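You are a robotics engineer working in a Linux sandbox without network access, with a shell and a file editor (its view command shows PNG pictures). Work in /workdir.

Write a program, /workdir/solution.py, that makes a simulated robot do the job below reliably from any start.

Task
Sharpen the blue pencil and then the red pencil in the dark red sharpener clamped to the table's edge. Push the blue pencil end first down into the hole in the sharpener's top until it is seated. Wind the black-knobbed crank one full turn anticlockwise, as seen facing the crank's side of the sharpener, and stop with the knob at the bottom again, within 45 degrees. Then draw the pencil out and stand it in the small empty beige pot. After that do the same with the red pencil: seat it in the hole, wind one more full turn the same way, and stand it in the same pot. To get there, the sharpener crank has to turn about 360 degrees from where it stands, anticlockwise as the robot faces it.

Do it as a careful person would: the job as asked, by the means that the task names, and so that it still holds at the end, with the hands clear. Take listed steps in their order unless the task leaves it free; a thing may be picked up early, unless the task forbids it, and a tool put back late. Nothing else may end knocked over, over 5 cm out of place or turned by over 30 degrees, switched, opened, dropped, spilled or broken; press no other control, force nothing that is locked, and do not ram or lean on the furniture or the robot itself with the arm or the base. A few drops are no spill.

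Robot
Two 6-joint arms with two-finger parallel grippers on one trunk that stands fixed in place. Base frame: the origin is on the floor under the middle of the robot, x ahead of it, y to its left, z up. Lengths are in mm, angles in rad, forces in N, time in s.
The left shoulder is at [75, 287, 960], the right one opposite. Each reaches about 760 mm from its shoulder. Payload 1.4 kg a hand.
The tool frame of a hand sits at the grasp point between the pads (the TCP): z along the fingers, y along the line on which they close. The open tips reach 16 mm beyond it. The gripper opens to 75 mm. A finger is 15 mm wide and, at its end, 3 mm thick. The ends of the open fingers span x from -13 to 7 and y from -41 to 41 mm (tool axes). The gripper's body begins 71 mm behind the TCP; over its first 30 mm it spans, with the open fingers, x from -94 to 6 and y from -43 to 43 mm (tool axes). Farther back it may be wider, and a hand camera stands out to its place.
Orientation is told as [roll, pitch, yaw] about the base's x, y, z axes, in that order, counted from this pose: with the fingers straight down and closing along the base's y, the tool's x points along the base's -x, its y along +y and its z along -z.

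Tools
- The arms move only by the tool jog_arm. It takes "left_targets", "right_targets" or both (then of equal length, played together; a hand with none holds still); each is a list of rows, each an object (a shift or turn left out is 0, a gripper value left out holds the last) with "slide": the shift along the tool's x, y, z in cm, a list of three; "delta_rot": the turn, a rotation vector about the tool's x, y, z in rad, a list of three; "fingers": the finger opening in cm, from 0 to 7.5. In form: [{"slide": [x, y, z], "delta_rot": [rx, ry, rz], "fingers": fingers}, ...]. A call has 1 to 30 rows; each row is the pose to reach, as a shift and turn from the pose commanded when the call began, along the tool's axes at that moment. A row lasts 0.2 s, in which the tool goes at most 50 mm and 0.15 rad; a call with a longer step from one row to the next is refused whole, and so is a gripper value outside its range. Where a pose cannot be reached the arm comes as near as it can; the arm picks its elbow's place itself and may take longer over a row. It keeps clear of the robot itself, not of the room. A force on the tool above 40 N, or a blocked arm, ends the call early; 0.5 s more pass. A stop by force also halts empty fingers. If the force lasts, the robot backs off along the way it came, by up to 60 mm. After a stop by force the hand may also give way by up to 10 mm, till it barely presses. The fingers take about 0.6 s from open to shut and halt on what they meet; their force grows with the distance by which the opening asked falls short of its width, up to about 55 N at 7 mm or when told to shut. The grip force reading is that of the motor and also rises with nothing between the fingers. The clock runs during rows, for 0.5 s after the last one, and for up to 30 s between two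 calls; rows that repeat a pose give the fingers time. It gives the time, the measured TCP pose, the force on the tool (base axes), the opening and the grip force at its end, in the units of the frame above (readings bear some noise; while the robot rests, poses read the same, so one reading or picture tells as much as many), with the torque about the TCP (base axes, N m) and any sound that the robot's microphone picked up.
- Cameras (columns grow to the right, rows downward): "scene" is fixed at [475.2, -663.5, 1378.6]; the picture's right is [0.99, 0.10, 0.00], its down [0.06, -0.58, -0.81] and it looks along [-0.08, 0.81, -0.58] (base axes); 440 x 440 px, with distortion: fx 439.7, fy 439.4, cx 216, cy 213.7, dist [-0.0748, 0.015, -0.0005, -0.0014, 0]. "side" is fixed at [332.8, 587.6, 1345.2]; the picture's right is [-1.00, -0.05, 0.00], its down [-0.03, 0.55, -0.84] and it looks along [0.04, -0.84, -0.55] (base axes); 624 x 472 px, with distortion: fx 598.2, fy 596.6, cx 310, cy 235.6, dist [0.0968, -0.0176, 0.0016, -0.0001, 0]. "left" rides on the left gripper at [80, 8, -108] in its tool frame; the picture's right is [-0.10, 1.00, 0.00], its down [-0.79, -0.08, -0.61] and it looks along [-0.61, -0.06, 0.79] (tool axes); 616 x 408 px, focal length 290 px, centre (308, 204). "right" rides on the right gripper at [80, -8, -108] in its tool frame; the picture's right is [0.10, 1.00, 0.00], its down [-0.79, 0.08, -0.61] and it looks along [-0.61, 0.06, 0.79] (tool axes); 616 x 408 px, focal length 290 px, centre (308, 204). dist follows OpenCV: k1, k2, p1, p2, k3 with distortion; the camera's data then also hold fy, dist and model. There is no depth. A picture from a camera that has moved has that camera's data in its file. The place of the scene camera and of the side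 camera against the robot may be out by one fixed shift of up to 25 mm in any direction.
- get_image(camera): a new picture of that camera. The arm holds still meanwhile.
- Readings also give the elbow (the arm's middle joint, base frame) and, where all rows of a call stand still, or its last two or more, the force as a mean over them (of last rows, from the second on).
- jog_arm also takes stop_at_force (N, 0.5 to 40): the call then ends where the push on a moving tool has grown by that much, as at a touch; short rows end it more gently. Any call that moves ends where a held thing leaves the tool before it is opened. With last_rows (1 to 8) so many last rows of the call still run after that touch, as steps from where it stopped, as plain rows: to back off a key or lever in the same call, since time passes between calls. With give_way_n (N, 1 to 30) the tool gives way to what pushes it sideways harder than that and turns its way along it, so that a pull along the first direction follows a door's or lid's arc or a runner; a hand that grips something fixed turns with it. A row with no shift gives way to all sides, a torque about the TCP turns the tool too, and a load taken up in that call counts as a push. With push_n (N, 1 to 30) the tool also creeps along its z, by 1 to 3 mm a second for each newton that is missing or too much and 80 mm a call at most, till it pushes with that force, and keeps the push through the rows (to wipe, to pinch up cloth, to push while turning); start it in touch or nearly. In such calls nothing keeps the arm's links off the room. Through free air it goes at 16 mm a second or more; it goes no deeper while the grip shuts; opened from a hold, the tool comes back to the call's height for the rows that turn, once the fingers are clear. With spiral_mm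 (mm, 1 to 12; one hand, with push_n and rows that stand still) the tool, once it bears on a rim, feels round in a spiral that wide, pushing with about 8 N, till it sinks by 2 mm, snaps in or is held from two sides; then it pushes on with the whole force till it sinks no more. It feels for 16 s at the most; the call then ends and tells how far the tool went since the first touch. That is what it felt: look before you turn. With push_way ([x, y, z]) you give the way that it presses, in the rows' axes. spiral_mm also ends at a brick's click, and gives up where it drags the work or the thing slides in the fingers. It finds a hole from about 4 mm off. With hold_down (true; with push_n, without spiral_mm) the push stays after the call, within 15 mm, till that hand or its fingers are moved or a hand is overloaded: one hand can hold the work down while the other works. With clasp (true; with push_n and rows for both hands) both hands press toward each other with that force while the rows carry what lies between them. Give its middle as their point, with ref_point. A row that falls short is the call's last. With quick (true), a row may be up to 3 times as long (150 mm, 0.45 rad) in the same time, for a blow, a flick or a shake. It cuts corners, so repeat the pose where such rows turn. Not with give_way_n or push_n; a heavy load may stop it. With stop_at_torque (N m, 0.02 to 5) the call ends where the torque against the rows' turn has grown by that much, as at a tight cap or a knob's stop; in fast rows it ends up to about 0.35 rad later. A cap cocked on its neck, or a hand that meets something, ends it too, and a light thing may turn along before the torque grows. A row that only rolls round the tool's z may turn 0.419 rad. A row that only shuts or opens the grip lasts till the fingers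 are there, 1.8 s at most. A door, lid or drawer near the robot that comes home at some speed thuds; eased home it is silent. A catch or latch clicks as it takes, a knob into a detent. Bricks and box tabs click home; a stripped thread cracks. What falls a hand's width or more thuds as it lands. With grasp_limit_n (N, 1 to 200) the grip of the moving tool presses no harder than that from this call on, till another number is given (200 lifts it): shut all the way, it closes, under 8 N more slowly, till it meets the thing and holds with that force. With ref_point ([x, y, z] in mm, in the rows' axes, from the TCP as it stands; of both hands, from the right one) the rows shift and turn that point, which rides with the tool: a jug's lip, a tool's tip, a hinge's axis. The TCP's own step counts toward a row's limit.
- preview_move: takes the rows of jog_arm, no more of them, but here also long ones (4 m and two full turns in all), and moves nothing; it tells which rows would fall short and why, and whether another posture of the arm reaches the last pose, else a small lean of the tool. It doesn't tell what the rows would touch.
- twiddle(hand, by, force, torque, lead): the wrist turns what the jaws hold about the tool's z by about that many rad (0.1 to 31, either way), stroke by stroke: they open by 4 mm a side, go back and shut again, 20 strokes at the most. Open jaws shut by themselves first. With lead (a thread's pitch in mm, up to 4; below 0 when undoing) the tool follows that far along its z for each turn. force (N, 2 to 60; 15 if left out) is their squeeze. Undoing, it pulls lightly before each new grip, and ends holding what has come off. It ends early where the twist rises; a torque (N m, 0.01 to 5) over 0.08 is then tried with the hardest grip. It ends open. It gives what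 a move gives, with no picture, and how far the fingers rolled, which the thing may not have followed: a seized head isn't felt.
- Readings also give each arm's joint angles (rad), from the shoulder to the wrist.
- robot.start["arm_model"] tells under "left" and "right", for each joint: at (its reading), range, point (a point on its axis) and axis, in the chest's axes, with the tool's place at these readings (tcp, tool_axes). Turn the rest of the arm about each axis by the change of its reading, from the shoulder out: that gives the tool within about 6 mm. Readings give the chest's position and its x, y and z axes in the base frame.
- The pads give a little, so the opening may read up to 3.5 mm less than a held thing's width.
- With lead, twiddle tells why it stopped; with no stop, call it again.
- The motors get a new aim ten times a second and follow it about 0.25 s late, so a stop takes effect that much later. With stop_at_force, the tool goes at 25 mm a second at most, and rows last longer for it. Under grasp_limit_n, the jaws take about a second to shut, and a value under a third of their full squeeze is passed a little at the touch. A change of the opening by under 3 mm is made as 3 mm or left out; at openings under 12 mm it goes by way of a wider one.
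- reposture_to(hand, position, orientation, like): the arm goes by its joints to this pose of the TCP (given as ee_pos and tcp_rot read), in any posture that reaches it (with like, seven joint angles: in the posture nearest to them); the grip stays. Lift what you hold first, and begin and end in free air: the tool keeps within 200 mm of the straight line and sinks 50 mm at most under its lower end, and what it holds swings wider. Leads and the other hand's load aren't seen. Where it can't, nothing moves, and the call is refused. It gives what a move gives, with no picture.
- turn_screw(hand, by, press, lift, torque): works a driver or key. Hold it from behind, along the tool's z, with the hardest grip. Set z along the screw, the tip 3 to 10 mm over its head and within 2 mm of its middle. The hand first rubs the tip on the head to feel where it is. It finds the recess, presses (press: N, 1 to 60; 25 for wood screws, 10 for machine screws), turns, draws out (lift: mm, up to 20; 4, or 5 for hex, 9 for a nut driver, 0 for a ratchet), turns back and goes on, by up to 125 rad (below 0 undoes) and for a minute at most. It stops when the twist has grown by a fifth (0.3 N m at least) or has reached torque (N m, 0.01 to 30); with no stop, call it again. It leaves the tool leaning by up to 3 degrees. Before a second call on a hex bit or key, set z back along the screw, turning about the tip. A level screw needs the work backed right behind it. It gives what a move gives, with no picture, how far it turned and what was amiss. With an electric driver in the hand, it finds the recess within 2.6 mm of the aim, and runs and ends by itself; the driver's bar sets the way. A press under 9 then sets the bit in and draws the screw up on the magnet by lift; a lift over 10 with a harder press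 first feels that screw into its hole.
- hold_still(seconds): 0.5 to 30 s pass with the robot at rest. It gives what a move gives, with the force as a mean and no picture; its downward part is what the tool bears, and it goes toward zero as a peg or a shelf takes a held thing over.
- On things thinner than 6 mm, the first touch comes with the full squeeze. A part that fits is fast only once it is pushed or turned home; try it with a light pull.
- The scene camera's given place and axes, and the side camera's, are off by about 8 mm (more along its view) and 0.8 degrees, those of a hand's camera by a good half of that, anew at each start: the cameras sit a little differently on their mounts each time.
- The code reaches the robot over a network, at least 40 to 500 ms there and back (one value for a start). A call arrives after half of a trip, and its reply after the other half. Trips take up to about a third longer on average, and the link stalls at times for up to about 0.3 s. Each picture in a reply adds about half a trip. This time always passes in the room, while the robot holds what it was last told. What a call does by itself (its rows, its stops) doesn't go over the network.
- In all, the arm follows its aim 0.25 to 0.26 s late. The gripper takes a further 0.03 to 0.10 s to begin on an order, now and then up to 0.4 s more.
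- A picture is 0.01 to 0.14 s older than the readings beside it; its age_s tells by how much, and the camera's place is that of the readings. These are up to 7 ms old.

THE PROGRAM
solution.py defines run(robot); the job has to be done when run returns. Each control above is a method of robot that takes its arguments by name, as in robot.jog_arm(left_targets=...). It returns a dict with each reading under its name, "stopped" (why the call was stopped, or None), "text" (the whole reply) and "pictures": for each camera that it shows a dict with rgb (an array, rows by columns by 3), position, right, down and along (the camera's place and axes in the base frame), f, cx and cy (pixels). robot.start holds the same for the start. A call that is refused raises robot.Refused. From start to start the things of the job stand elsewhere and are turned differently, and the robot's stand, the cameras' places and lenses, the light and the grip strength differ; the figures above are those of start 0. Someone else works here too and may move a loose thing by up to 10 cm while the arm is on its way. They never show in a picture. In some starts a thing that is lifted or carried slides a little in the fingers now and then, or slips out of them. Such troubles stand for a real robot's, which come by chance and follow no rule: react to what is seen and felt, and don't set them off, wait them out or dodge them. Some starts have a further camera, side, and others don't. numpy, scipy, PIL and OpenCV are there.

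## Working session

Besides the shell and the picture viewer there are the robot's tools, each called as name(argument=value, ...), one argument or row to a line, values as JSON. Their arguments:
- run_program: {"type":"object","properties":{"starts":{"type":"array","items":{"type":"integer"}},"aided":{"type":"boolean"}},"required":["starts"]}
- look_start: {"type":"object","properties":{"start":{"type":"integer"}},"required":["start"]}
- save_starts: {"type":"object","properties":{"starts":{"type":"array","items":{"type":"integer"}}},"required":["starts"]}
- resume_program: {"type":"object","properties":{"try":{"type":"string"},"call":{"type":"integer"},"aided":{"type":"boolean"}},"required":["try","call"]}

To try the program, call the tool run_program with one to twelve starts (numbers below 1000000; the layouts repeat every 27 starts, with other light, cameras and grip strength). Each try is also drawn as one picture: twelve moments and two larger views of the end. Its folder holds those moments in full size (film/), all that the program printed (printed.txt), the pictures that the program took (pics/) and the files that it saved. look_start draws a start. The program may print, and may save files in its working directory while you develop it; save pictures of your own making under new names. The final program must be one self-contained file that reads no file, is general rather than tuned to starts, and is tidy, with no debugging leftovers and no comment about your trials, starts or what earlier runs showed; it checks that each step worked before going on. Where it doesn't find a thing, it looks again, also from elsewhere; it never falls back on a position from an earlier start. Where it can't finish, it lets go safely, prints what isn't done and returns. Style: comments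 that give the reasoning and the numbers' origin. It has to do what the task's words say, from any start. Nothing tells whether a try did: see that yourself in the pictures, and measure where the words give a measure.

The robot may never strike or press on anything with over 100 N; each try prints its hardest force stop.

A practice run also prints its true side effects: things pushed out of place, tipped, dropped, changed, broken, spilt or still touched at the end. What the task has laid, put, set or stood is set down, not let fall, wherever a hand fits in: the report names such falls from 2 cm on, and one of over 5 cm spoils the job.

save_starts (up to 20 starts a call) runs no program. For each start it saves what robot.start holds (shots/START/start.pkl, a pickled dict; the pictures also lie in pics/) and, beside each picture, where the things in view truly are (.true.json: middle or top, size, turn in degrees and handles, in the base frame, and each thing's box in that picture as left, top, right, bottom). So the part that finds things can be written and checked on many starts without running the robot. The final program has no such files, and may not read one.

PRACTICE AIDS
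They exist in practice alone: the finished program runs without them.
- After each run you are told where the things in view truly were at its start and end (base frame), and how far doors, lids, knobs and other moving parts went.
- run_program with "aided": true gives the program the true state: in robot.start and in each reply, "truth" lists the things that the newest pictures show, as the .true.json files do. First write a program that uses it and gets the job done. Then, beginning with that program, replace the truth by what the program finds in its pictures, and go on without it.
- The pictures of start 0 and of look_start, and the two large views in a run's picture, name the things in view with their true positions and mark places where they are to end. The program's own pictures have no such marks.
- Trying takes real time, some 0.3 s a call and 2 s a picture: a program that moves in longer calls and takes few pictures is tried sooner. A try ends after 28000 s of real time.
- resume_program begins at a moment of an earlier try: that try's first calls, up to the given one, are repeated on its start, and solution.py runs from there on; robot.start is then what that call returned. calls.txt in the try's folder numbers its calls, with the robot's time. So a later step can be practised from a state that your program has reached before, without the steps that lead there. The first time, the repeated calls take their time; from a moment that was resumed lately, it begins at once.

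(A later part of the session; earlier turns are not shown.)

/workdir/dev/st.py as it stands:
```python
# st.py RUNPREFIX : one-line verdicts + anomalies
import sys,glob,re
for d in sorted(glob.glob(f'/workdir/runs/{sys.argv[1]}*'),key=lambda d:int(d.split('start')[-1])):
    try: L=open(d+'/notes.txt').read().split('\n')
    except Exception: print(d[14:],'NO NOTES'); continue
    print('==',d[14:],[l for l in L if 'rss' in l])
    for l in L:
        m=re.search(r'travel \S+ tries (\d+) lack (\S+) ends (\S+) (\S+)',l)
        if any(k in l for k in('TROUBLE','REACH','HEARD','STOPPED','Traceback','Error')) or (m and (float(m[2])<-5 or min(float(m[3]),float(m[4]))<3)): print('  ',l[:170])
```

```bash
cd /workdir/dev; python3 st.py 011; wc -l src/*; ls /workdir
```

```text
== 011_start28 ['324 rss MB 939 cpu 101.2']
   312 travel left tries 0 lack 0.00 ends 1.30 93.4 length 411.8
== 011_start31 ['329 rss MB 810 cpu 93.6']
== 011_start32 ['327 rss MB 663 cpu 91.5']
   315 travel left tries 0 lack 0.00 ends 1.00 103.6 length 464.9
== 011_start48 ['327 rss MB 747 cpu 99.9']
  150 src/a_geo.py
  120 src/b_view.py
  172 src/c_arm.py
  104 src/d_table.py
   23 src/e3.py
  229 src/e_find.py
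  161 src/f_room.py
  625 src/g_job.py
   22 src/x_survey.py
   54 src/z_rec.py
 1660 total
__pycache__
dev
pics
runs
shots
solution.py
start0
```

```bash
cd /workdir/dev; cat src/a_geo.py src/b_view.py src/c_arm.py
```

```text
import itertools

import cv2
import numpy as np
from scipy import ndimage
from scipy.optimize import least_squares
from scipy.spatial import cKDTree
from scipy.spatial.transform import Rotation

UP = np.array([0.0, 0.0, 1.0])
SIDES = ("left", "right")
COLOURS = ("blue", "red")       # in the order of the task


class Trouble(Exception):
    """A step that could not be done; the text says which."""


# ---------------------------------------------------------------- geometry
# A pose is a 4 x 4 matrix in the base frame; lengths are in mm.

def unit(v):
    return v / np.linalg.norm(v, axis=-1, keepdims=True)


def make_pose(axes, place):
    pose = np.eye(4)
    pose[:3, :3], pose[:3, 3] = axes, place
    return pose


def small_pose(shift, turn=(0, 0, 0)):
    return make_pose(Rotation.from_rotvec(turn).as_matrix(), shift)


def shifted(pose, shift):
    return small_pose(shift) @ pose


def backed(pose, mm):
    """A hand's pose drawn back along its fingers."""
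    return pose @ small_pose([0, 0, -mm])


def carry(pose, points):
    """Points given in a pose's own frame, as seen from outside it."""
    return np.asarray(points, float) @ np.swapaxes(pose[..., :3, :3], -1, -2) + (
        pose[..., None, :3, 3] if np.ndim(points) > 1 else pose[..., :3, 3])


def gap(a, b):
    """Shift and turn from pose a to pose b, along a's axes."""
    step = np.linalg.inv(a) @ b
    return step[:3, 3], Rotation.from_matrix(step[:3, :3]).as_rotvec()


def between(a, b, mm, rad):
    """Poses on the straight way from a to b, in steps no longer than given."""
    shift, turn = gap(a, b)
    count = int(max(np.linalg.norm(shift) / mm, np.linalg.norm(turn) / rad)) + 1
    return [a @ small_pose(shift * k / count, turn * k / count) for k in range(1, count + 1)]


def level(heading):
    """The level direction that many degrees to the left of straight ahead."""
    return np.array([np.cos(np.radians(heading)), np.sin(np.radians(heading)), 0.0])


def heading_of(direction):
    return np.degrees(np.arctan2(direction[1], direction[0]))


def hand_pose(place, heading, pitch):
    """Fingers raised by pitch degrees from straight down toward heading, jaws closing level."""
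    c, s = np.cos(np.radians(pitch)), np.sin(np.radians(pitch))
    x, z = -c * level(heading) - s * UP, s * level(heading) - c * UP
    return make_pose(np.column_stack([x, np.cross(z, x), z]), place)


def meeting_point(origins, directions):
    """The point nearest to several rays, and its distance from each."""
    across = np.eye(3) - np.einsum("ni,nj->nij", unit(directions), unit(directions))
    point = np.linalg.lstsq(across.sum(0), np.einsum("nij,nj->i", across, origins), rcond=None)[0]
    return point, np.linalg.norm(np.einsum("nij,nj->ni", across, point - origins), axis=1)


def tamed(errors):
    """Errors in units of their spread, bent so that large ones pull only linearly."""
    return (errors / (1 + (errors / 2) ** 2) ** 0.25).ravel()


class Chain:
    """Kinematics of one arm. Joint angles may come with leading axes, to treat many at once."""

    JOINTS = [0, 1, 3, 4, 5, 6]     # the third of the seven readings has no joint behind it

    def __init__(self, start, side):
        model = start["arm_model"][side]
        chest = make_pose(np.array(start["chest axes"]).T, start["chest position"])
        self.rest_q = np.array(model["at"])[self.JOINTS]
        self.low, self.high = np.array(model["range"])[self.JOINTS].T
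        self.points = carry(chest, np.array(model["point"])[self.JOINTS])
        self.axes = unit(np.array(model["axis"])[self.JOINTS] @ chest[:3, :3].T)
        tool = Rotation.from_matrix(chest[:3, :3] @ np.array(model["tool_axes"]).T)
        self.rest = make_pose(tool.as_matrix(), carry(chest, model["tcp"]))
        self.twists = np.zeros((6, 4, 4))
        self.twists[:, :3, :3] = np.cross(np.eye(3), self.axes[:, None])
        self.twists[:, :3, 3] = np.cross(self.points, self.axes)

    def place(self, q):
        """The tool's pose, a point on each joint's axis, and those axes."""
        angle = (q - self.rest_q)[..., None, None]
        links = (np.eye(4) + np.sin(angle) * self.twists
                 + (1 - np.cos(angle)) * (self.twists @ self.twists))
        for i in range(1, 6):
            links[..., i, :, :] = links[..., i - 1, :, :] @ links[..., i, :, :]
        turns = links[..., :3, :3]
        points = (turns @ self.points[..., None])[..., 0] + links[..., :3, 3]
        return links[..., 5, :, :] @ self.rest, points, (turns @ self.axes[..., None])[..., 0]

    def tool(self, q):
        return self.place(q)[0]

    def solve(self, goal, q):
        """Joint angles for the goal poses, found from q by damped Newton steps, and the miss."""
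        q = np.broadcast_to(q, goal.shape[:-2] + (6,)).copy()
        for _ in range(40):
            tool, points, axes = self.place(q)
            turn = goal[..., :3, :3] @ np.swapaxes(tool[..., :3, :3], -1, -2)
            turn = Rotation.from_matrix(turn.reshape(-1, 3, 3)).as_rotvec()
            # 200 mm, about the hand's length, weigh as much as one radian.
            error = np.concatenate([(goal - tool)[..., :3, 3] / 200,
                                    turn.reshape(q.shape[:-1] + (3,))], -1)
            miss = 200 * np.linalg.norm(error, axis=-1)
            if miss.max() < 0.02:
                break
            lever = np.cross(axes, tool[..., None, :3, 3] - points) / 200
            rates = np.concatenate([lever, axes], -1)
            step = np.linalg.solve(rates @ np.swapaxes(rates, -1, -2) + 0.004 * np.eye(6),
                                   rates @ error[..., None])[..., 0]
            q += step * 0.4 / np.maximum(0.4, np.abs(step).max(-1, keepdims=True))
        return q, miss

    def slack(self, q):
        """Angle left to the nearest joint limit. The elbow is straight at 0.15, and toward
        there its friction throws the hand about by centimetres; so it counts from 0.4, by half."""
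        left = np.minimum(q - self.low, self.high - q)
        return np.minimum(left.min(-1), (q[..., 2] - 0.4) / 2)


# ---------------------------------------------------------------- pictures

# The part of the table that the arms can work on, sampled at 1 mm for views from above.
GRID_X, GRID_Y = np.meshgrid(np.arange(200.0, 950), np.arange(-550.0, 400), indexing="ij")


def blur(image, sigma):
    return cv2.GaussianBlur(np.asarray(image, np.float32), (0, 0), sigma)


class View:
    """One picture, with the pose of its camera (axes: right, down, along)."""

    def __init__(self, name, data):
        self.name = name
        self.rgb = np.asarray(data["rgb"], np.float32)
        self.focal = np.array([data["f"], data.get("fy", data["f"])], float)
        self.centre = np.array([data["cx"], data["cy"]]) - 0.5     # pixel middles count from 0
        self.dist = np.array(data.get("dist", np.zeros(5)), float)
        axes = Rotation.from_matrix(np.column_stack([data["right"], data["down"], data["along"]]))
        self.pose = self.given = make_pose(axes.as_matrix(), data["position"])
        self.q = None       # for a hand's camera: the joint readings at that moment

    @property
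    def eye(self):
        return self.pose[:3, 3]

    def pixels(self, points):
        """Where points appear; those behind the camera or far off its axis land far outside."""
        local = (np.asarray(points, float) - self.eye) @ self.pose[:3, :3]
        depth = np.maximum(local[..., 2], 1.0)
        x, y = local[..., 0] / depth, local[..., 1] / depth
        r2 = x * x + y * y
        k1, k2, p1, p2, k3 = self.dist
        gain = 1 + r2 * (k1 + r2 * (k2 + r2 * k3))
        bent = np.stack([x * gain + 2 * p1 * x * y + p2 * (r2 + 2 * x * x),
                         y * gain + 2 * p2 * x * y + p1 * (r2 + 2 * y * y)], -1)
        bent[(local[..., 2] < 1) | (r2 > 2)] = -9
        return bent * self.focal + self.centre

    def rays(self, pixels):
        """Directions in the base frame of the rays through pixels."""
        flat = ((np.asarray(pixels, float) - self.centre) / self.focal).reshape(-1, 1, 2)
        flat = cv2.undistortPoints(flat, np.eye(3), self.dist).reshape(np.shape(pixels))
        return np.insert(flat, 2, 1.0, axis=-1) @ self.pose[:3, :3].T

    def sample(self, image, points):
        """An image of this view read at a 2-D array of points; 0 outside the picture."""
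        return cv2.remap(np.asarray(image, np.float32), self.pixels(points).astype(np.float32),
                         None, cv2.INTER_LINEAR)

    def from_above(self, image, height):
        return self.sample(image, np.dstack([GRID_X, GRID_Y, np.full_like(GRID_X, height)]))

    def wood(self):
        """Pixels that are a full orange brown: green lies about midway between blue and red,
        and that holds under gloss and shade, which only add white or scale all three."""
        r, g, b = blur(self.rgb, 1.0).transpose(2, 0, 1)
        return (g - b > 0.25 * (r - b)) & (g - b < 0.8 * (r - b)) & (r - b > 0.3 * r) & (r > 30)


def on_plane(eye, rays, height):
    return eye + rays * ((height - eye[..., 2]) / rays[..., 2])[..., None]


def flat_view(pose, points):
    """Points as a camera of focal length 1 at that pose (or one pose a point) sees them."""
    local = np.einsum("...i,...ij->...j", points - pose[..., :3, 3], pose[..., :3, :3])
    return local[..., :2] / local[..., 2:]


class Grain:
    """Marks in the wood grain of a view. The picture is first redrawn from above, so that a
    mark looks alike from every camera, and freed of shading."""

    def __init__(self, view, height):
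        self.view = view
        clean = cv2.erode(view.wood().astype(np.uint8), np.ones((5, 5)), borderValue=0)
        light = np.log(blur(view.rgb[..., :2].mean(2), 0.5) + 8)
        light, seen = view.from_above(np.dstack([light, clean]), height).transpose(2, 0, 1)
        # Grain is lost where a pixel covers more than 4.5 mm of table.
        rise = view.eye[2] - height
        range2 = (GRID_X - view.eye[0]) ** 2 + (GRID_Y - view.eye[1]) ** 2 + rise ** 2
        seen = ((seen > 0.9) & (range2 < 4.5 * rise * view.focal[0])).astype(np.float32)
        detail = blur((light - blur(light * seen, 6) / (blur(seen, 6) + 1e-4)) * seen, 0.7)
        spread = np.sqrt(blur(detail ** 2 * seen, 15) / (blur(seen, 15) + 1e-4)) + 0.004
        image = np.clip(128 + 45 * seen * detail / spread, 0, 255).astype(np.uint8)
        sift = cv2.SIFT_create(contrastThreshold=0.02, edgeThreshold=20)
        found = sift.detect(image, cv2.erode(seen, np.ones((7, 7))).astype(np.uint8))
        found = list({mark.pt: mark for mark in found}.values())
        for mark in found:
            mark.angle = 0      # views from above agree in direction to a few degrees
        found, self.looks = sift.compute(image, found)
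        spots = np.array([mark.pt[::-1] for mark in found]).reshape(-1, 2)
        spots = np.insert(spots + [GRID_X[0, 0], GRID_Y[0, 0]], 2, height, axis=1)
        self.flat = flat_view(view.pose, spots)

    def spots(self, height):
        """Where the marks lie on the table, going by the view's present pose."""
        rays = np.insert(self.flat, 2, 1.0, axis=1) @ self.view.pose[:3, :3].T
        return on_plane(self.view.eye, rays, height)


def match_marks(spots_a, looks_a, spots_b, looks_b, within):
    """Index pairs of marks that look alike, lie that near and agree on one mapping."""
    nothing = np.zeros((0, 2), int)
    if min(len(spots_a), len(spots_b)) < 20:
        return nothing
    near = ((spots_a[:, None, 0] - spots_b[:, 0]) ** 2
            + (spots_a[:, None, 1] - spots_b[:, 1]) ** 2 < within ** 2)
    best = cv2.BFMatcher().knnMatch(looks_a, looks_b, k=2, mask=near.astype(np.uint8))
    pairs = np.array([(m[0].queryIdx, m[0].trainIdx) for m in best
                      if len(m) == 2 and m[0].distance < 0.8 * m[1].distance]).reshape(-1, 2)
    if len(pairs) < 20:
        return nothing
    _, good = cv2.findHomography(spots_a[pairs[:, 0], :2], spots_b[pairs[:, 1], :2],
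                                 cv2.USAC_ACCURATE, 2.0)
    return pairs[good.ravel() > 0] if good is not None and good.sum() >= 20 else nothing


# ---------------------------------------------------------------- the arms

# What sets the true hand apart from its readings, as the spread to expect of each part:
# the joints' zeros (rad, largest in the wrist), their give under the arm's weight (rad per
# 300 mm of lever), the camera's seat on the hand (mm, rad) and the arm's against the table (mm).
ZEROS, GIVE, SEAT_SHIFT, SEAT_TURN, FOOT = (slice(0, 6), slice(6, 9), slice(9, 12),
                                            slice(12, 15), slice(15, 18))
ERROR_SPREAD = np.array([0.012, 0.012, 0.015, 0.03, 0.03, 0.06] + [0.02] * 3
                        + [7.0] * 3 + [0.008] * 3 + [1.5] * 3)
PLAY_SPREAD = 0.004         # rad: slack in a joint, different after each move

# Corners of the open fingertips that stand out in the hand's own picture (tool axes).
FINGERTIPS = np.array([[6.0, -39.0, 16.0], [6.0, 39.0, 16.0]])
OPEN = 75.0
EMPTY = 3.0     # mm: shut jaws read less only with nothing in them, as the pads give 3.5 at most


class Arm:
    """One arm, moved in true poses: its readings are corrected by what the cameras taught."""

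    def __init__(self, link, side):
        self.link, self.side = link, side
        self.chain = Chain(link.reply, side)
        self.aim = self.read()      # the commanded pose, from which jog_arm counts its rows
        self.seat = np.linalg.inv(self.aim) @ View(side, link.reply["pictures"][side]).pose
        self.errors = np.zeros(len(ERROR_SPREAD))
        self.firmness = np.diag(1 / ERROR_SPREAD)   # square root of the errors' inverse covariance
        self.play = np.zeros(6)
        self.held = None        # ends of the pencil in the fingers (tool axes), lower end first

    def reading(self, name):
        return np.array(self.link.reply[f"{self.side}_{name}"], float)

    def read(self):
        axes = Rotation.from_euler("xyz", self.reading("tcp_rot")).as_matrix()
        return make_pose(axes @ np.diag([-1.0, 1.0, -1.0]), self.reading("ee_pos"))

    @property
    def q(self):
        return self.chain.solve(self.read(), self.reading("joint angles")[Chain.JOINTS])[0]

    @property
    def width(self):
        return float(self.reading("grip_width"))

    def bend(self, q, errors):
        """True joint angles less their readings. The weight is taken to act at the wrist."""
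        tool, points, axes = self.chain.place(q)
        weight_at = carry(tool, [-44, 0, -130])[..., None, :]
        levers = np.sum(np.cross(weight_at - points, -UP) * axes, -1) / 300
        return errors[ZEROS] + levers * np.concatenate([[0], errors[GIVE], [0, 0]])

    def true_tool(self, q, errors, play):
        return shifted(self.chain.tool(q + self.bend(q, errors) + play), errors[FOOT])

    def true_seat(self, errors):
        return self.seat @ small_pose(errors[SEAT_SHIFT], errors[SEAT_TURN])

    def true_camera(self, q, errors, play):
        return self.true_tool(q, errors, play) @ self.true_seat(errors)

    @property
    def pose(self):
        return self.true_tool(self.q, self.errors, self.play)

    def slack(self, q):
        """Angle left to the nearest joint limit, for true joint angles."""
        return self.chain.slack(q - self.errors[ZEROS])

    def learn(self, misfit):
        """Fold a measurement into the errors. misfit(errors, play) gives its residuals."""
        n = len(self.errors)

        def residuals(x):
            change = x[:n] * ERROR_SPREAD
            return np.concatenate([self.firmness @ change, x[n:],
                                   misfit(self.errors + change, x[n:] * PLAY_SPREAD)])

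        fit = least_squares(residuals, np.zeros(n + 6), max_nfev=25)
        cover = np.linalg.inv(fit.jac.T @ fit.jac)[:n, :n]
        self.firmness = np.linalg.cholesky(np.linalg.inv(cover)).T / ERROR_SPREAD
        self.errors, self.play = self.errors + fit.x[:n] * ERROR_SPREAD, fit.x[n:] * PLAY_SPREAD

    def seat_camera(self, views):
        """Find the camera's seat from the open fingertips. They are grey and stay put from
        picture to picture, while some colour or light passes behind them."""
        glow = np.max([blur(2 * np.ptp(v.rgb, axis=2) + v.rgb.max(2), 0.6) for v in views], 0)
        focal, centre = views[0].focal, views[0].centre
        tips = []
        for u, v in np.int32(flat_view(self.seat, FINGERTIPS) * focal + centre):
            patch = cv2.resize(glow[v - 25:v + 35, u - 25:u + 25], None, fx=4, fy=4)
            dark, light = np.percentile(patch, 5), np.median(patch)
            parts, _ = ndimage.label(patch < (dark + light) / 2)
            foot = parts[-1][parts[-1] > 0]     # the finger comes in from the patch's lower edge
            if not len(foot):
                return
            rows, columns = np.nonzero(parts == np.bincount(foot).argmax())
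            tip = np.array([columns[rows < rows.min() + 10].mean(), rows.min()])
            tips.append((tip - 1.5) / 4 + [u - 25, v - 25])
        self.learn(lambda errors, play: tamed(
            (flat_view(self.true_seat(errors), FINGERTIPS) * focal + centre - tips) / 0.7))

    def commands(self, poses):
        """The poses that the readings must show for the hand truly to be at these."""
        q, _ = self.chain.solve(shifted(np.array(poses), -self.errors[FOOT]), self.chain.rest_q)
        return self.chain.tool(q - self.bend(q, self.errors) - self.play)

    def rows(self, commands, fingers):
        rows = []
        for command in commands:
            shift, turn = gap(self.aim, command)
            rows.append({"slide": list(shift / 10), "delta_rot": list(turn)})
            if fingers is not None:
                rows[-1]["fingers"] = fingers / 10
        return rows

    def jog(self, commands, fingers=None, **options):
        """Run through commanded poses. Tells why it was stopped, or None."""
        for first in range(0, len(commands), 30):
            part = commands[first:first + 30]
            reply = self.link.call("jog_arm", **{f"{self.side}_targets": self.rows(part, fingers)},
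                                   **options)
            stopped = reply["stopped"] or ("out of reach" if "out of reach" in reply["text"] else None)
            self.aim = self.read() if stopped else part[-1]
            if self.held is not None and self.width < EMPTY:
                self.held = None
                raise Trouble("the pencil slipped out of the fingers")
            if stopped:
                return stopped
        return None

    def move(self, *poses, mm=30, rad=0.11, fingers=None, **options):
        """Go in straight legs through true poses, at most that far in a row of 0.2 s."""
        commands = [self.aim]
        for command in self.commands(poses):
            commands += between(commands[-1], command, mm, rad)
        return self.jog(commands[1:], fingers, **options)

    def nudge(self, goal, mm=5, **options):
        """Add to the command just what the hand lacks of the goal. Friction and sag, which
        hold the hand off its command by much the same over a short way, then drop out."""
        command = self.aim @ np.linalg.inv(self.read()) @ self.commands([goal])[0]
        return self.jog(between(self.aim, command, mm, 0.05), **options)

    def shift(self, by, **options):
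        """Shift the command, unturned, in rows of 5 mm."""
        return self.jog(between(self.aim, shifted(self.aim, by), 5, 1), **options)

    def settle(self, goal, within, tries=4):
        for _ in range(tries):
            shift, turn = gap(self.pose, goal)
            if np.linalg.norm(shift) + 80 * np.linalg.norm(turn) < within or self.nudge(goal):
                return

    def grip(self, width, **options):
        self.jog([self.aim], width, **options)


class Link:
    """The robot, with its newest readings."""

    def __init__(self, robot):
        self.robot, self.reply = robot, robot.start

    def call(self, control, **arguments):
        try:
            self.reply = getattr(self.robot, control)(**arguments)
        except self.robot.Refused as why:
            raise Trouble(f"the robot refused {control}: {why}") from why
        return self.reply
```

```bash
cd /workdir/dev; cat src/d_table.py src/e_find.py src/f_room.py
```

```text
# ---------------------------------------------------------------- cameras against the table

class Table:
    """Ties all cameras and both arms to the table top. The given camera poses are centimetres
    and degrees out, far too much for an 11 mm hole; the wood grain, which every camera sees,
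    gives each picture's pose to about half a millimetre."""

    def __init__(self, views, arms):
        self.arms, self.views = arms, views
        self.height = 750.0     # the usual for a table: a weak hint that the fit may overrule
        grains = [Grain(view, self.height) for view in views]
        pairs = {}
        for a, b in itertools.combinations(range(len(views)), 2):
            found = match_marks(grains[a].spots(self.height), grains[a].looks,
                                grains[b].spots(self.height), grains[b].looks, 90)
            if len(found):
                pairs[a, b] = found
        if len(pairs) < len(views):
            raise Trouble("the pictures could not be matched on the table top")
        self.adjust(grains, pairs)
        self.fixed = {view.name: view.pose for view in views if view.q is None}
        self.marks = [(grain.spots(self.height), grain.looks) for grain in grains
                      if grain.view.q is not None]
        for i, grain in enumerate(grains):
            if grain.view.q is not None:
                self.teach(grain.view, grain.flat[::20], grain.spots(self.height)[::20])

    def adjust(self, grains, pairs):
        """Fit the table's height, the arms' errors and every camera pose to the matched marks."""
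        first, second, flat_a, flat_b = [], [], [], []
        for (a, b), found in pairs.items():
            found = found[::len(found) // 80 + 1]
            first += [a] * len(found)
            second += [b] * len(found)
            flat_a.append(grains[a].flat[found[:, 0]])
            flat_b.append(grains[b].flat[found[:, 1]])
        flat_a, flat_b = np.concatenate(flat_a), np.concatenate(flat_b)
        n = len(ERROR_SPREAD)

        def unpack(x):
            changes = dict(zip(SIDES, x[1:1 + 2 * n].reshape(2, n) * ERROR_SPREAD))
            poses = []
            for view, own in zip(self.views, x[1 + 2 * n:].reshape(-1, 6)):
                if view.q is None:      # a fixed camera is out by some 20 mm and 0.8 degrees
                    poses.append(view.given @ small_pose(own[:3] * 20, own[3:] * 0.014))
                else:
                    arm = self.arms[view.name]
                    poses.append(arm.true_camera(view.q, arm.errors + changes[view.name],
                                                 own * PLAY_SPREAD))
            return self.height + 4 * x[0], changes, np.array(poses)

        def handed_over(flat, poses, height):
            rays = np.einsum("nij,nj->ni", poses[second, :3, :3], np.insert(flat, 2, 1.0, axis=1))
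            return flat_view(poses[first], on_plane(poses[second, :3, 3], rays, height))

        # A mark is good to half a pixel in either picture; both errors are counted in the first.
        poses = np.array([view.pose for view in self.views])
        noise = 0.5 / np.array([view.focal[0] for view in self.views])
        spread = np.stack([handed_over(flat_b + noise[second, None] * step, poses, self.height)
                           - handed_over(flat_b, poses, self.height) for step in np.eye(2)], -1)
        cover = spread @ spread.transpose(0, 2, 1) + noise[first, None, None] ** 2 * np.eye(2)
        weights = np.linalg.inv(np.linalg.cholesky(cover))

        def residuals(x, shape):
            height, changes, poses = unpack(x)
            off = np.einsum("nij,nj->ni", weights, handed_over(flat_b, poses, height) - flat_a)
            return np.concatenate([shape(off), tamed(x[:1]), x[1 + 2 * n:]]
                                  + [self.arms[s].firmness @ changes[s] for s in SIDES])

        x = np.zeros(1 + 2 * n + 6 * len(self.views))
        for shape in (lambda off: off.ravel() / 10, tamed):     # roughly first, then in earnest
            fit = least_squares(residuals, x, args=(shape,), max_nfev=10, ftol=1e-4)
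            x = fit.x
        self.height, _, poses = unpack(x)
        for view, pose in zip(self.views, poses):
            view.pose = pose

    def teach(self, view, flat, spots):
        """Correct a hand's view, and its arm, by marks of known place. The marks share the
        errors of their map, so all together count as no more than 40."""
        arm = self.arms[view.name]
        share = min(1.0, np.sqrt(40 / len(flat)))
        arm.learn(lambda errors, play: share * tamed(
            (flat_view(arm.true_camera(view.q, errors, play), spots) - flat) * view.focal / 0.6))
        view.pose = arm.true_camera(view.q, arm.errors, arm.play)

    def locate(self, view):
        """Give a new view its true pose: by the grain where it shows, else by the arm alone."""
        if view.q is None:
            view.pose = self.fixed[view.name]
            return
        arm = self.arms[view.name]
        view.pose = arm.true_camera(view.q, arm.errors, np.zeros(6))
        grain = Grain(view, self.height)
        here = grain.spots(self.height)
        flat, spots = [], []
        for known, looks in self.marks:
            found = match_marks(here, grain.looks, known, looks, 20)
            flat += list(grain.flat[found[:, 0]])
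            spots += list(known[found[:, 1]])
        if flat:
            self.teach(view, np.array(flat), np.array(spots))


# ---------------------------------------------------------------- finding things

# Sizes of the things (mm), measured in pictures that had been tied to the table.
PENCIL_LENGTH, PENCIL_WIDTH = 175.0, 7.5
FUNNEL_HEIGHT, FUNNEL_RADIUS, CROWN_RADIUS, BORE_DEPTH = 100.0, 10.5, 20.0, 38.0
KNOB_HEIGHT, KNOB_RADIUS, KNOB_OUT, CRANK_RADIUS = 22.0, 8.0, 66.0, 36.0
POT_HEIGHT, POT_INSIDE, POT_OUTSIDE, POT_FLOOR = 80.0, 28.0, 33.0, 6.0


def tint(view, colour):
    """How red, blue, black or pale each pixel is. The first two are 0 for grey and for wood,
    whose green lies midway between its red and blue, and about 0.2 for the paints."""
    r, g, b = blur(view.rgb, 0.6).transpose(2, 0, 1)
    light = r + g + b + 40      # the 40 keeps the grain of dark pixels from passing as colour
    if colour == "red":
        return np.maximum(np.minimum(r - 2 * g + b, r - b) / light, 0)
    if colour == "blue":
        return np.maximum((b - r) / light, 0)
    if colour == "black":
        return np.clip(2 - 12 * np.abs(r - b) / light, 0, 1) * np.clip(2.5 - light / 200, 0, 1)
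    return np.log(light) / 3


def likeness(image, rings, step):
    """Normalised correlation with a round pattern, given as (from radius, to radius, value)."""
    size = int(rings[-1][1] / step) + 1
    radius = step * np.hypot(*np.mgrid[-size:size + 1, -size:size + 1])
    parts = [np.clip(np.minimum(radius - a + step * (a == 0), b - radius) / step + 0.5, 0, 1)
             for a, b, _ in rings]
    mask = sum(parts) / np.sum(parts)
    pattern = sum(part * ring[2] for part, ring in zip(parts, rings)) / np.sum(parts)
    mean = pattern.sum()
    pattern = (pattern - mean * mask) / np.sqrt(mean - mean ** 2)
    spread = cv2.filter2D(image ** 2, -1, mask) - cv2.filter2D(image, -1, mask) ** 2
    return cv2.filter2D(image, -1, pattern) / np.sqrt(np.maximum(spread, 0) + 0.02 ** 2)


def find_round(views, images, rings, centre, reach, step, ball=False):
    """The place within reach (x, y, z) of centre on which most views agree for a level circle
    or a ball, and each view's likeness there. Sharper views count for more."""
    places = centre + np.stack(np.meshgrid(
        *[step * np.arange(-(r // step), r // step + 1) for r in reach], indexing="ij"), -1)
    votes, total = np.zeros((len(views),) + places.shape[:3]), 0
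    for vote, view, image in zip(votes, views, images):
        sight = view.eye - centre
        normal = unit(sight) if ball else UP
        if normal @ unit(sight) < 0.25:     # too flat a view of the circle
            continue
        across = unit(np.cross(normal, [1.0, 0.01, 0.0]))
        plane = step * np.array([across, np.cross(normal, across)])
        rays = places - view.eye
        met = (sight - rays * (sight @ normal / (rays @ normal))[..., None]) @ plane.T / step ** 2
        margin = rings[-1][1] / step + 2
        low, high = np.floor(met.min((0, 1, 2)) - margin), met.max((0, 1, 2)) + margin
        grid = np.dstack(np.mgrid[low[0]:high[0], low[1]:high[1]])
        like = likeness(view.sample(image, centre + grid @ plane), rings, step)
        vote[:] = ndimage.map_coordinates(like, np.moveaxis(met - low, -1, 0), order=1)
        total = total + np.maximum(vote, 0) ** 2 * min(1.0, view.focal[0] / np.linalg.norm(sight))
    best = np.unravel_index(np.argmax(total), places.shape[:3])
    return places[best], votes[(slice(None),) + best]


def find_hole(views, height):
    """The middle of the funnel's rim, or None. The sharpener is the one red thing that is tall:
    only there do all views meet red 75 mm up. Its funnel is a bare disc in a red crown."""
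    reds = [np.minimum(tint(view, "red"), 0.12) for view in views]
    tall = blur(sum(view.from_above(red / 0.12 - 2 * view.wood() * (red < 0.06), height + 75)
                    for view, red in zip(views, reds)), 10)
    spot = np.unravel_index(np.argmax(tall), tall.shape)
    hole = np.array([GRID_X[spot], GRID_Y[spot], height + FUNNEL_HEIGHT])
    rings = [(0, FUNNEL_RADIUS, 0), (FUNNEL_RADIUS, CROWN_RADIUS - 2, 1)]
    hole, _ = find_round(views, reds, rings, hole, (30, 30, 16), 1.5)
    hole, votes = find_round(views, reds, rings, hole, (3, 3, 3), 0.3)
    return hole if np.sum(votes > 0.5) >= 2 else None


def find_knob(views, near, reach):
    """The middle of the crank's knob, a black ball, or None. A single view is enough where
    the reach leaves no play along its line of sight."""
    blacks = [tint(view, "black") for view in views]
    rings = [(0, KNOB_RADIUS, 1), (KNOB_RADIUS, KNOB_RADIUS + 5, 0)]
    knob, _ = find_round(views, blacks, rings, near, reach, 1.5, ball=True)
    knob, votes = find_round(views, blacks, rings, knob, np.minimum(reach, 3), 0.5, ball=True)
    note("   knob votes", votes)
    return knob if np.sum(votes > 0.5) >= min(2, len(views)) else None


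def find_pot(views, near, reach):
    """The middle of the pot's rim, or None. The rim faces the lamps, so it is a ring paler
    than what lies on either side."""
    pales = [tint(view, "pale") for view in views]
    rings = [(POT_INSIDE - 6, POT_INSIDE, 0), (POT_INSIDE, POT_OUTSIDE, 1),
             (POT_OUTSIDE, POT_OUTSIDE + 4, 0)]
    pot, _ = find_round(views, pales, rings, near, reach, 2.0)
    pot, votes = find_round(views, pales, rings, pot, (4, 4, 4), 0.8)
    note("   pot votes", votes)
    return pot if np.sum(votes > 0.4) >= 2 else None


def ridge(image, step):
    """What a pencil's width of each row has more than the stronger of its two sides."""
    core = ndimage.uniform_filter1d(image, int(5 / step) | 1, axis=1)
    side = round(8 / step)
    return np.maximum(core - np.maximum(np.roll(core, side, 1), np.roll(core, -side, 1)), 0)


def find_lying(views, colour, height):
    """Both ends, roughly, of the best stripe of that colour and a pencil's length on the table."""
    height += PENCIL_WIDTH / 2
    top = sum(view.from_above(np.minimum(tint(view, colour), 0.15), height) for view in views)
    top = cv2.copyMakeBorder(blur(top, 1)[::2, ::2], 120, 120, 70, 70, cv2.BORDER_CONSTANT)
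    best = (-1, None)
    for angle in np.arange(0, 180, 2.0):
        turn = cv2.getRotationMatrix2D((top.shape[1] / 2, top.shape[0] / 2), angle, 1)
        score = cv2.blur(ridge(cv2.warpAffine(top, turn, top.shape[::-1]), 2),
                         (1, int(PENCIL_LENGTH / 2)))
        _, most, _, (column, row) = cv2.minMaxLoc(score)
        if most > best[0]:
            ends = [[column, row + way * PENCIL_LENGTH / 4, 1] for way in (-1, 1)]
            best = (most, ends @ cv2.invertAffineTransform(turn).T)
    spots = 2 * (best[1][:, ::-1] - [120, 70]) + [GRID_X[0, 0], GRID_Y[0, 0]]
    return np.insert(spots, 2, height, axis=1)


ALONG = np.arange(-70.0, PENCIL_LENGTH + 70)       # stations (mm) from a pencil's first end


def strip(view, image, ends, reach):
    """The picture straightened along a pencil, at 1 mm along and 0.5 mm across, and the
    points at which it was read."""
    way = unit(ends[1] - ends[0])
    across = unit(np.cross(way, ends[0] - view.eye))
    offsets = np.arange(-reach - 12, reach + 12.1, 0.5)
    points = ends[0] + ALONG[:, None, None] * way + offsets[:, None] * across
    return view.sample(image, points), points


def trace(view, image, ends, reach):
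    """Two points on sight lines that meet the pencil's axis, if 35 mm of it show within reach."""
    band, points = strip(view, image, ends, reach)
    crest = np.minimum(ridge(band, 0.5), 0.1)
    crest[:, :24] = crest[:, -24:] = 0
    weight = np.where((ALONG > 0) & (ALONG < PENCIL_LENGTH), 1, 0.3)
    rows, middle = np.arange(len(ALONG)), len(ALONG) / 2
    best = (0, None)
    for slope in np.arange(-reach, reach + 0.1) * 4 / PENCIL_LENGTH:
        shear = np.array([[1, -slope, slope * middle], [0, 1, 0]])
        sums = weight @ cv2.warpAffine(crest, shear, crest.shape[::-1])
        if sums.max() > best[0]:
            best = (sums.max(), np.argmax(sums) + slope * (rows - middle))
    if best[1] is None:
        return None
    columns = np.clip(np.round(best[1]).astype(int)[:, None] + np.arange(-16, 17), 0,
                      band.shape[1] - 1)
    height = crest[rows, columns[:, 16]]
    good = ndimage.binary_erosion(height > max(0.025, 0.5 * height.max()), np.ones(7))
    if good.sum() < 35 - 6:
        return None
    # The flanks are taken at half height, so that a gleaming face doesn't pull the middle aside.
    cut = band[rows[:, None], columns][good]
    floor = np.maximum(cut[:, :3].mean(1), cut[:, -3:].mean(1))[:, None]
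    cut = np.clip((cut - floor) / (np.ptp(cut, axis=1, keepdims=True) + 1e-3), 0.15, 0.5) - 0.1499
    rows, centres = rows[good], np.sum(cut * columns[good], 1) / cut.sum(1)
    for limit in (3, 1.5):
        line = np.polyfit(rows, centres, 1)
        off = np.abs(np.polyval(line, rows) - centres)
        keep = off <= max(limit, np.percentile(off, 70))
        rows, centres = rows[keep], centres[keep]
    rows = np.percentile(rows, [10, 90]).astype(int)
    across = points[0, 1] - points[0, 0]
    return points[rows, 0] + np.polyval(line, rows)[:, None] * across


def find_pencil(views, colour, ends, doubt, reach, witnesses=1, least=30):
    """Both ends of the pencil that is within reach of a guess, or None. doubt(ends) gives the
    residuals of what else is known of its place. So many witnesses among the views must agree
    on it and show at least that much of its length."""
    images = [tint(view, colour) for view in views]
    traces = {i: trace(view, images[i], ends, reach) for i, view in enumerate(views)}
    traces = {i: points for i, points in traces.items() if points is not None}
    way = unit(ends[1] - ends[0])
    across = np.linalg.svd(way[None])[2][1:]

    def misses(line, i):
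        rays = traces[i] - views[i].eye
        # Half a millimetre for the view's pose, and as much as 0.4 pixels cover.
        spread = 0.5 + 0.4 * np.linalg.norm(rays, axis=1) / views[i].focal[0]
        return unit(np.cross(rays, line[1] - line[0])) @ (line[0] - views[i].eye) / spread

    def residuals(x):
        line = ends + x.reshape(2, 2) @ across
        return np.concatenate([doubt(line)] + [tamed(misses(line, i)) for i in traces])

    while traces:
        line = ends + least_squares(residuals, np.zeros(4)).x.reshape(2, 2) @ across
        worst = max(traces, key=lambda i: np.abs(misses(line, i)).max())
        if np.abs(misses(line, worst)).max() < 4:
            break
        del traces[worst]
    if len(traces) < witnesses:
        return None
    start = find_start([views[i] for i in traces], [images[i] for i in traces], line, least)
    note("   pencil", colour, start, {views[i].name + str(i): misses(line, i) for i in traces})
    if start is None:
        return None
    return line[0] + np.outer([start, start + PENCIL_LENGTH], unit(line[1] - line[0]))


def find_start(views, images, line, least):
    """The station at which a pencil on a known line begins: the one that takes in most of what
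    shows. Where hidden ends leave a choice, it is the nearest to the guess."""
    sharpness = [view.focal[0] / np.linalg.norm(line[0] - view.eye) for view in views]
    shown, bare = np.zeros((2, len(ALONG)), bool)
    for view, image, sharp in zip(views, images, sharpness):
        crest = ridge(strip(view, image, line, 2)[0], 0.5)[:, 24:-24].max(1)
        if sharp > 0.7 * max(sharpness) and crest.max() > 0.02:     # blur draws a pencil out
            shown |= crest > 0.5 * np.median(crest[crest > 0.02])
            # Nothing like wood can hide a pencil that lies flat, so there wood rules it out.
            if abs(line[1, 2] - line[0, 2]) < 30:
                bare |= strip(view, view.wood(), line, 2)[0][:, 24:-24].min(1) > 0.9
    shown = ndimage.binary_opening(shown, np.ones(4))
    window = np.ones(int(PENCIL_LENGTH))
    support = np.convolve(np.where(shown, 1.0, -1.0 * bare), window, "valid")
    starts = ALONG[:len(support)] - 0.5
    best = np.argmax(support - 0.1 * np.abs(starts))
    note("      shown", ALONG[shown][[0, -1]] if shown.any() else None, support[best])
    return starts[best] if support[best] >= least else None


# ---------------------------------------------------------------- keeping clear

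# The hand as balls (x, y, z, radius in tool axes), drawn round it as the fixed cameras show it.
# A finger's y counts outward from its pad; its first two balls may go down to the table.
FINGER_BALLS = np.array([[-3, 2, 11, 7], [-5, 5, -8, 9], [-15, 9, -33, 15], [-10, 18, -58, 17],
                         [-45, 15, -55, 18], [-82, 15, -62, 14]], float)
HAND_BALLS = np.array([[-78, -28, -85, 19], [-78, 28, -85, 19], [-10, -28, -85, 19],
                       [-10, 28, -85, 19], [-44, 0, -115, 32], [-44, 0, -155, 32],
                       [-44, 0, -195, 34], [-100, 0, -190, 40], [10, 0, -115, 12],
                       [45, 0, -115, 12], [86, 0, -116, 22]], float)
FOREARM = np.full(6, 42.0)      # radii of a row of balls from the wrist to the elbow
# The sharpener as upright rounded blocks (middle, half sides, rounding, height), seen from its
# hole with the crank on the negative first axis: body, dome, crank, knob, drawer knob, clamp.
SHARPENER = [((0, 0), (29, 34), 4, 64), ((0, 0), (0, 0), 28, FUNNEL_HEIGHT), ((-40, 0), (7, 0), 3, 62),
             ((-60, 0), (6, 0), KNOB_RADIUS, KNOB_HEIGHT + KNOB_RADIUS),
             ((0, -42), (0, 6), 6, 28), ((0, 44), (0, 6), 4, 40)]
CELL = 8.0      # mm, the grain of the map of things


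def pencil_points(ends):
    return np.linspace(ends[0], ends[1], 15)


def arm_balls(arm, q, width, held=None):
    """Middles and radii of balls that fill an arm from the elbow on, and a pencil that it holds.
    They come in the order pencil, fingers from their tips on, hand, forearm."""
    fingers = FINGER_BALLS + [0, width / 2, 0, 0]
    balls = [np.stack([fingers, fingers * [1, -1, 1, 1]], 1).reshape(-1, 4), HAND_BALLS]
    if held is not None:
        balls.insert(0, np.insert(pencil_points(held), 3, PENCIL_WIDTH / 2, axis=1))
    balls = np.concatenate(balls)
    tool, joints, _ = arm.chain.place(q)
    share = np.linspace(0, 1, len(FOREARM))[:, None]
    forearm = joints[..., 3:4, :] * (1 - share) + joints[..., 2:3, :] * share
    return (np.concatenate([carry(tool, balls[:, :3]), forearm], -2),
            np.concatenate([balls[:, 3], FOREARM]))


def padded(radii):
    """Radii for keeping the arms apart. Each may be 8 mm off, and the robot's own guard stops
    a move that takes the other arm within some 60 mm of a forearm."""
    return radii + 8 + 40 * (np.arange(len(radii)) >= len(radii) - len(FOREARM))


class Room:
    """What stands on the table. The things of the job are known shapes; anything else is
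    whatever space no camera could see the wood through."""

    def __init__(self, views, height, hole, knob, pot, pencils):
        self.height, self.hole, self.knob, self.pot = height, hole, knob, pot
        self.pencils = pencils  # ends of the pencils that are in no hand, by colour
        self.corner = np.array([GRID_X[0, 0], GRID_Y[0, 0], height + CELL / 2])
        shape = (int(GRID_X.shape[0] / CELL), int(GRID_X.shape[1] / CELL), int(230 / CELL))
        self.cells = self.corner + CELL * np.moveaxis(np.indices(shape), 0, -1)
        self.empty, self.witnesses = self.known(self.cells) < 25, np.zeros(shape)
        self.carve(views)

    def carve(self, views):
        shape = self.empty.shape
        for view in views:
            # Under warm light white passes for wood, but it is far paler than the wood beside it.
            r, _, b = blur(view.rgb, 1.0).transpose(2, 0, 1)
            depth, wood = 1 - b / (r + 1), view.wood()
            if wood.mean() < 0.15:
                continue
            wood &= depth > 0.85 * np.median(depth[wood])
            layers = np.dstack([ndimage.binary_erosion(wood), tint(view, "black") < 0.5])
            sight = view.sample(layers, self.cells.reshape(shape[0], -1, 3)).reshape(shape + (2,))
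            self.empty |= sight[..., 0] > 0.5
            # Black is the robot itself, and a flat line of sight would end on a wall anyway.
            self.witnesses += sight[..., 1] * (unit(view.eye - self.cells)[..., 2] > 0.35)
        full = ~self.empty & (self.witnesses > 1.5)
        # Nothing floats: a cell counts within 40 mm beside and 64 mm above a solid column.
        solid = np.logical_and.accumulate(full, axis=2).sum(2)
        solid = ndimage.grey_dilation(np.where(solid > 2, solid + 8, 0), size=11)
        full &= np.arange(shape[2]) < solid[..., None]
        parts, _ = ndimage.label(full)
        full &= np.isin(parts, parts[..., 0])
        self.free = ndimage.distance_transform_edt(~full) * CELL - CELL / 2

    def known(self, points):
        """Distance from the sharpener, the pot and the pencils."""
        inward = unit((self.hole - self.knob) * [1, 1, 0])
        local = (points - self.hole) @ np.column_stack([inward, np.cross(UP, inward)])
        parts = [(local - middle, *rest) for middle, *rest in SHARPENER]
        parts.append(((points - self.pot)[..., :2], (0, 0), POT_OUTSIDE, POT_HEIGHT))
        distances = []
        for offset, half, radius, top in parts:
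            out = np.linalg.norm(np.maximum(np.abs(offset) - half, 0), axis=-1) - radius
            over = points[..., 2] - self.height - top
            distances.append(np.hypot(np.maximum(out, 0), np.maximum(over, 0))
                             + np.minimum(np.maximum(out, over), 0))
        for ends in self.pencils.values():
            distances.append(cKDTree(pencil_points(ends)).query(points)[0] - PENCIL_WIDTH / 2)
        return np.min(distances, 0)

    def distance(self, points):
        index = np.moveaxis((points - self.corner) / CELL, -1, 0)
        above = np.maximum(index[2] - self.free.shape[2], 0) * CELL
        return np.minimum(self.known(points), above + ndimage.map_coordinates(
            self.free, index, order=1, mode="nearest"))

    def clearance(self, arm, q, width, held=None, other=(), touching=False):
        """The least distance of an arm at these joint angles from the things, the table and the
        other arm, given as its balls. If touching, fingertips and pencil may meet the table."""
        middles, radii = arm_balls(arm, q, width, held)
        above = middles[..., 2] - self.height
        if touching:
            above[..., :-len(FOREARM) - len(HAND_BALLS) - 2 * (len(FINGER_BALLS) - 2)] = np.inf
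        room = np.minimum(self.distance(middles), above) - radii
        for middle, radius in zip(*other):
            room = np.minimum(room, np.linalg.norm(middles - middle, axis=-1) - radius - padded(radii))
        self.dbg = room  # dev
        return room.min(-1)

    def ease(self, arm, poses, width, held=None, other=()):
        """How comfortably an arm works in these poses: 1 with 30 mm of room and 0.2 rad to spare
        in every joint, 0 where it touches something or a joint is at its end."""
        q, miss = arm.chain.solve(np.array(poses), arm.chain.rest_q)
        ease = np.minimum(self.clearance(arm, q, width, held, other, touching=True) / 30,
                          arm.slack(q) / 0.2)
        return np.where(miss < 1, np.minimum(ease, 1), -9)

    def route(self, arm, goal, width, other, chance):
        """Poses along a free way for a hand to a goal, or None. The legs are straight in the
        joints' angles, so they stay within reach. They leave and arrive directly, from above or
        along the fingers, and if none of that is free they go by a point picked at random."""
        stages = [[pose, shifted(pose, 50 * UP), shifted(pose, 110 * UP), backed(pose, 50)]
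                  for pose in (arm.pose, goal)]
        q, miss = arm.chain.solve(np.array(stages), arm.chain.rest_q)
        if miss[:, 0].max() > 1:
            return None
        outs, ins = map(np.array, zip(*itertools.product(q[0, miss[0] < 1], q[1, miss[1] < 1])))
        best = (-np.inf, None)
        for attempt in range(25):
            via = (outs + ins) / 2 + chance.normal(0, min(0.06 * attempt, 0.35), outs.shape)
            corners = np.broadcast_arrays(q[0, 0], outs, via, ins, q[1, 0])
            paths = np.concatenate([np.linspace(a, b, count, axis=1) for a, b, count in
                                    zip(corners, corners[1:], (7, 16, 16, 7))], 1)
            tool = arm.chain.tool(paths)
            gone = np.cumsum(np.linalg.norm(np.diff(tool, axis=1, prepend=tool[:, :1])[..., :3, :]
                                            * [100, 100, 100, 1], axis=(2, 3)), 1)
            # 0.08 rad in a joint count as 30 mm of room. The trunk begins 200 mm behind the work.
            room = np.min([self.clearance(arm, paths, width, arm.held, other),
                           375 * arm.slack(paths), tool[..., 0, 3] - GRID_X[0, 0],
                           420 - np.abs(tool[..., 1, 3])], 0)
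            # 25 mm are asked, but near its ends a route can't be much roomier than they are.
            asked = np.minimum(25, np.minimum(room[:, :1] + 0.3 * gone,
                                              room[:, -1:] + 0.3 * (gone[:, -1:] - gone)) - 5)
            lack = np.minimum(room - asked, 0).min(1)
            i = np.argmax(lack - gone[:, -1] / 200)
            best = max(best, (lack[i], tool[i], gone[i]), key=lambda route: route[0])
            if best[0] > -1:
                break
        lack, poses, gone = best
        note("travel", arm.side, "tries", attempt, "lack", lack, "ends", room[0, 0], room[0, -1], "length", gone[-1])
        if lack < -13:
            return None
        return [poses[k] for k in np.nonzero(np.diff(gone // 24, prepend=0))[0]] + [goal]
```

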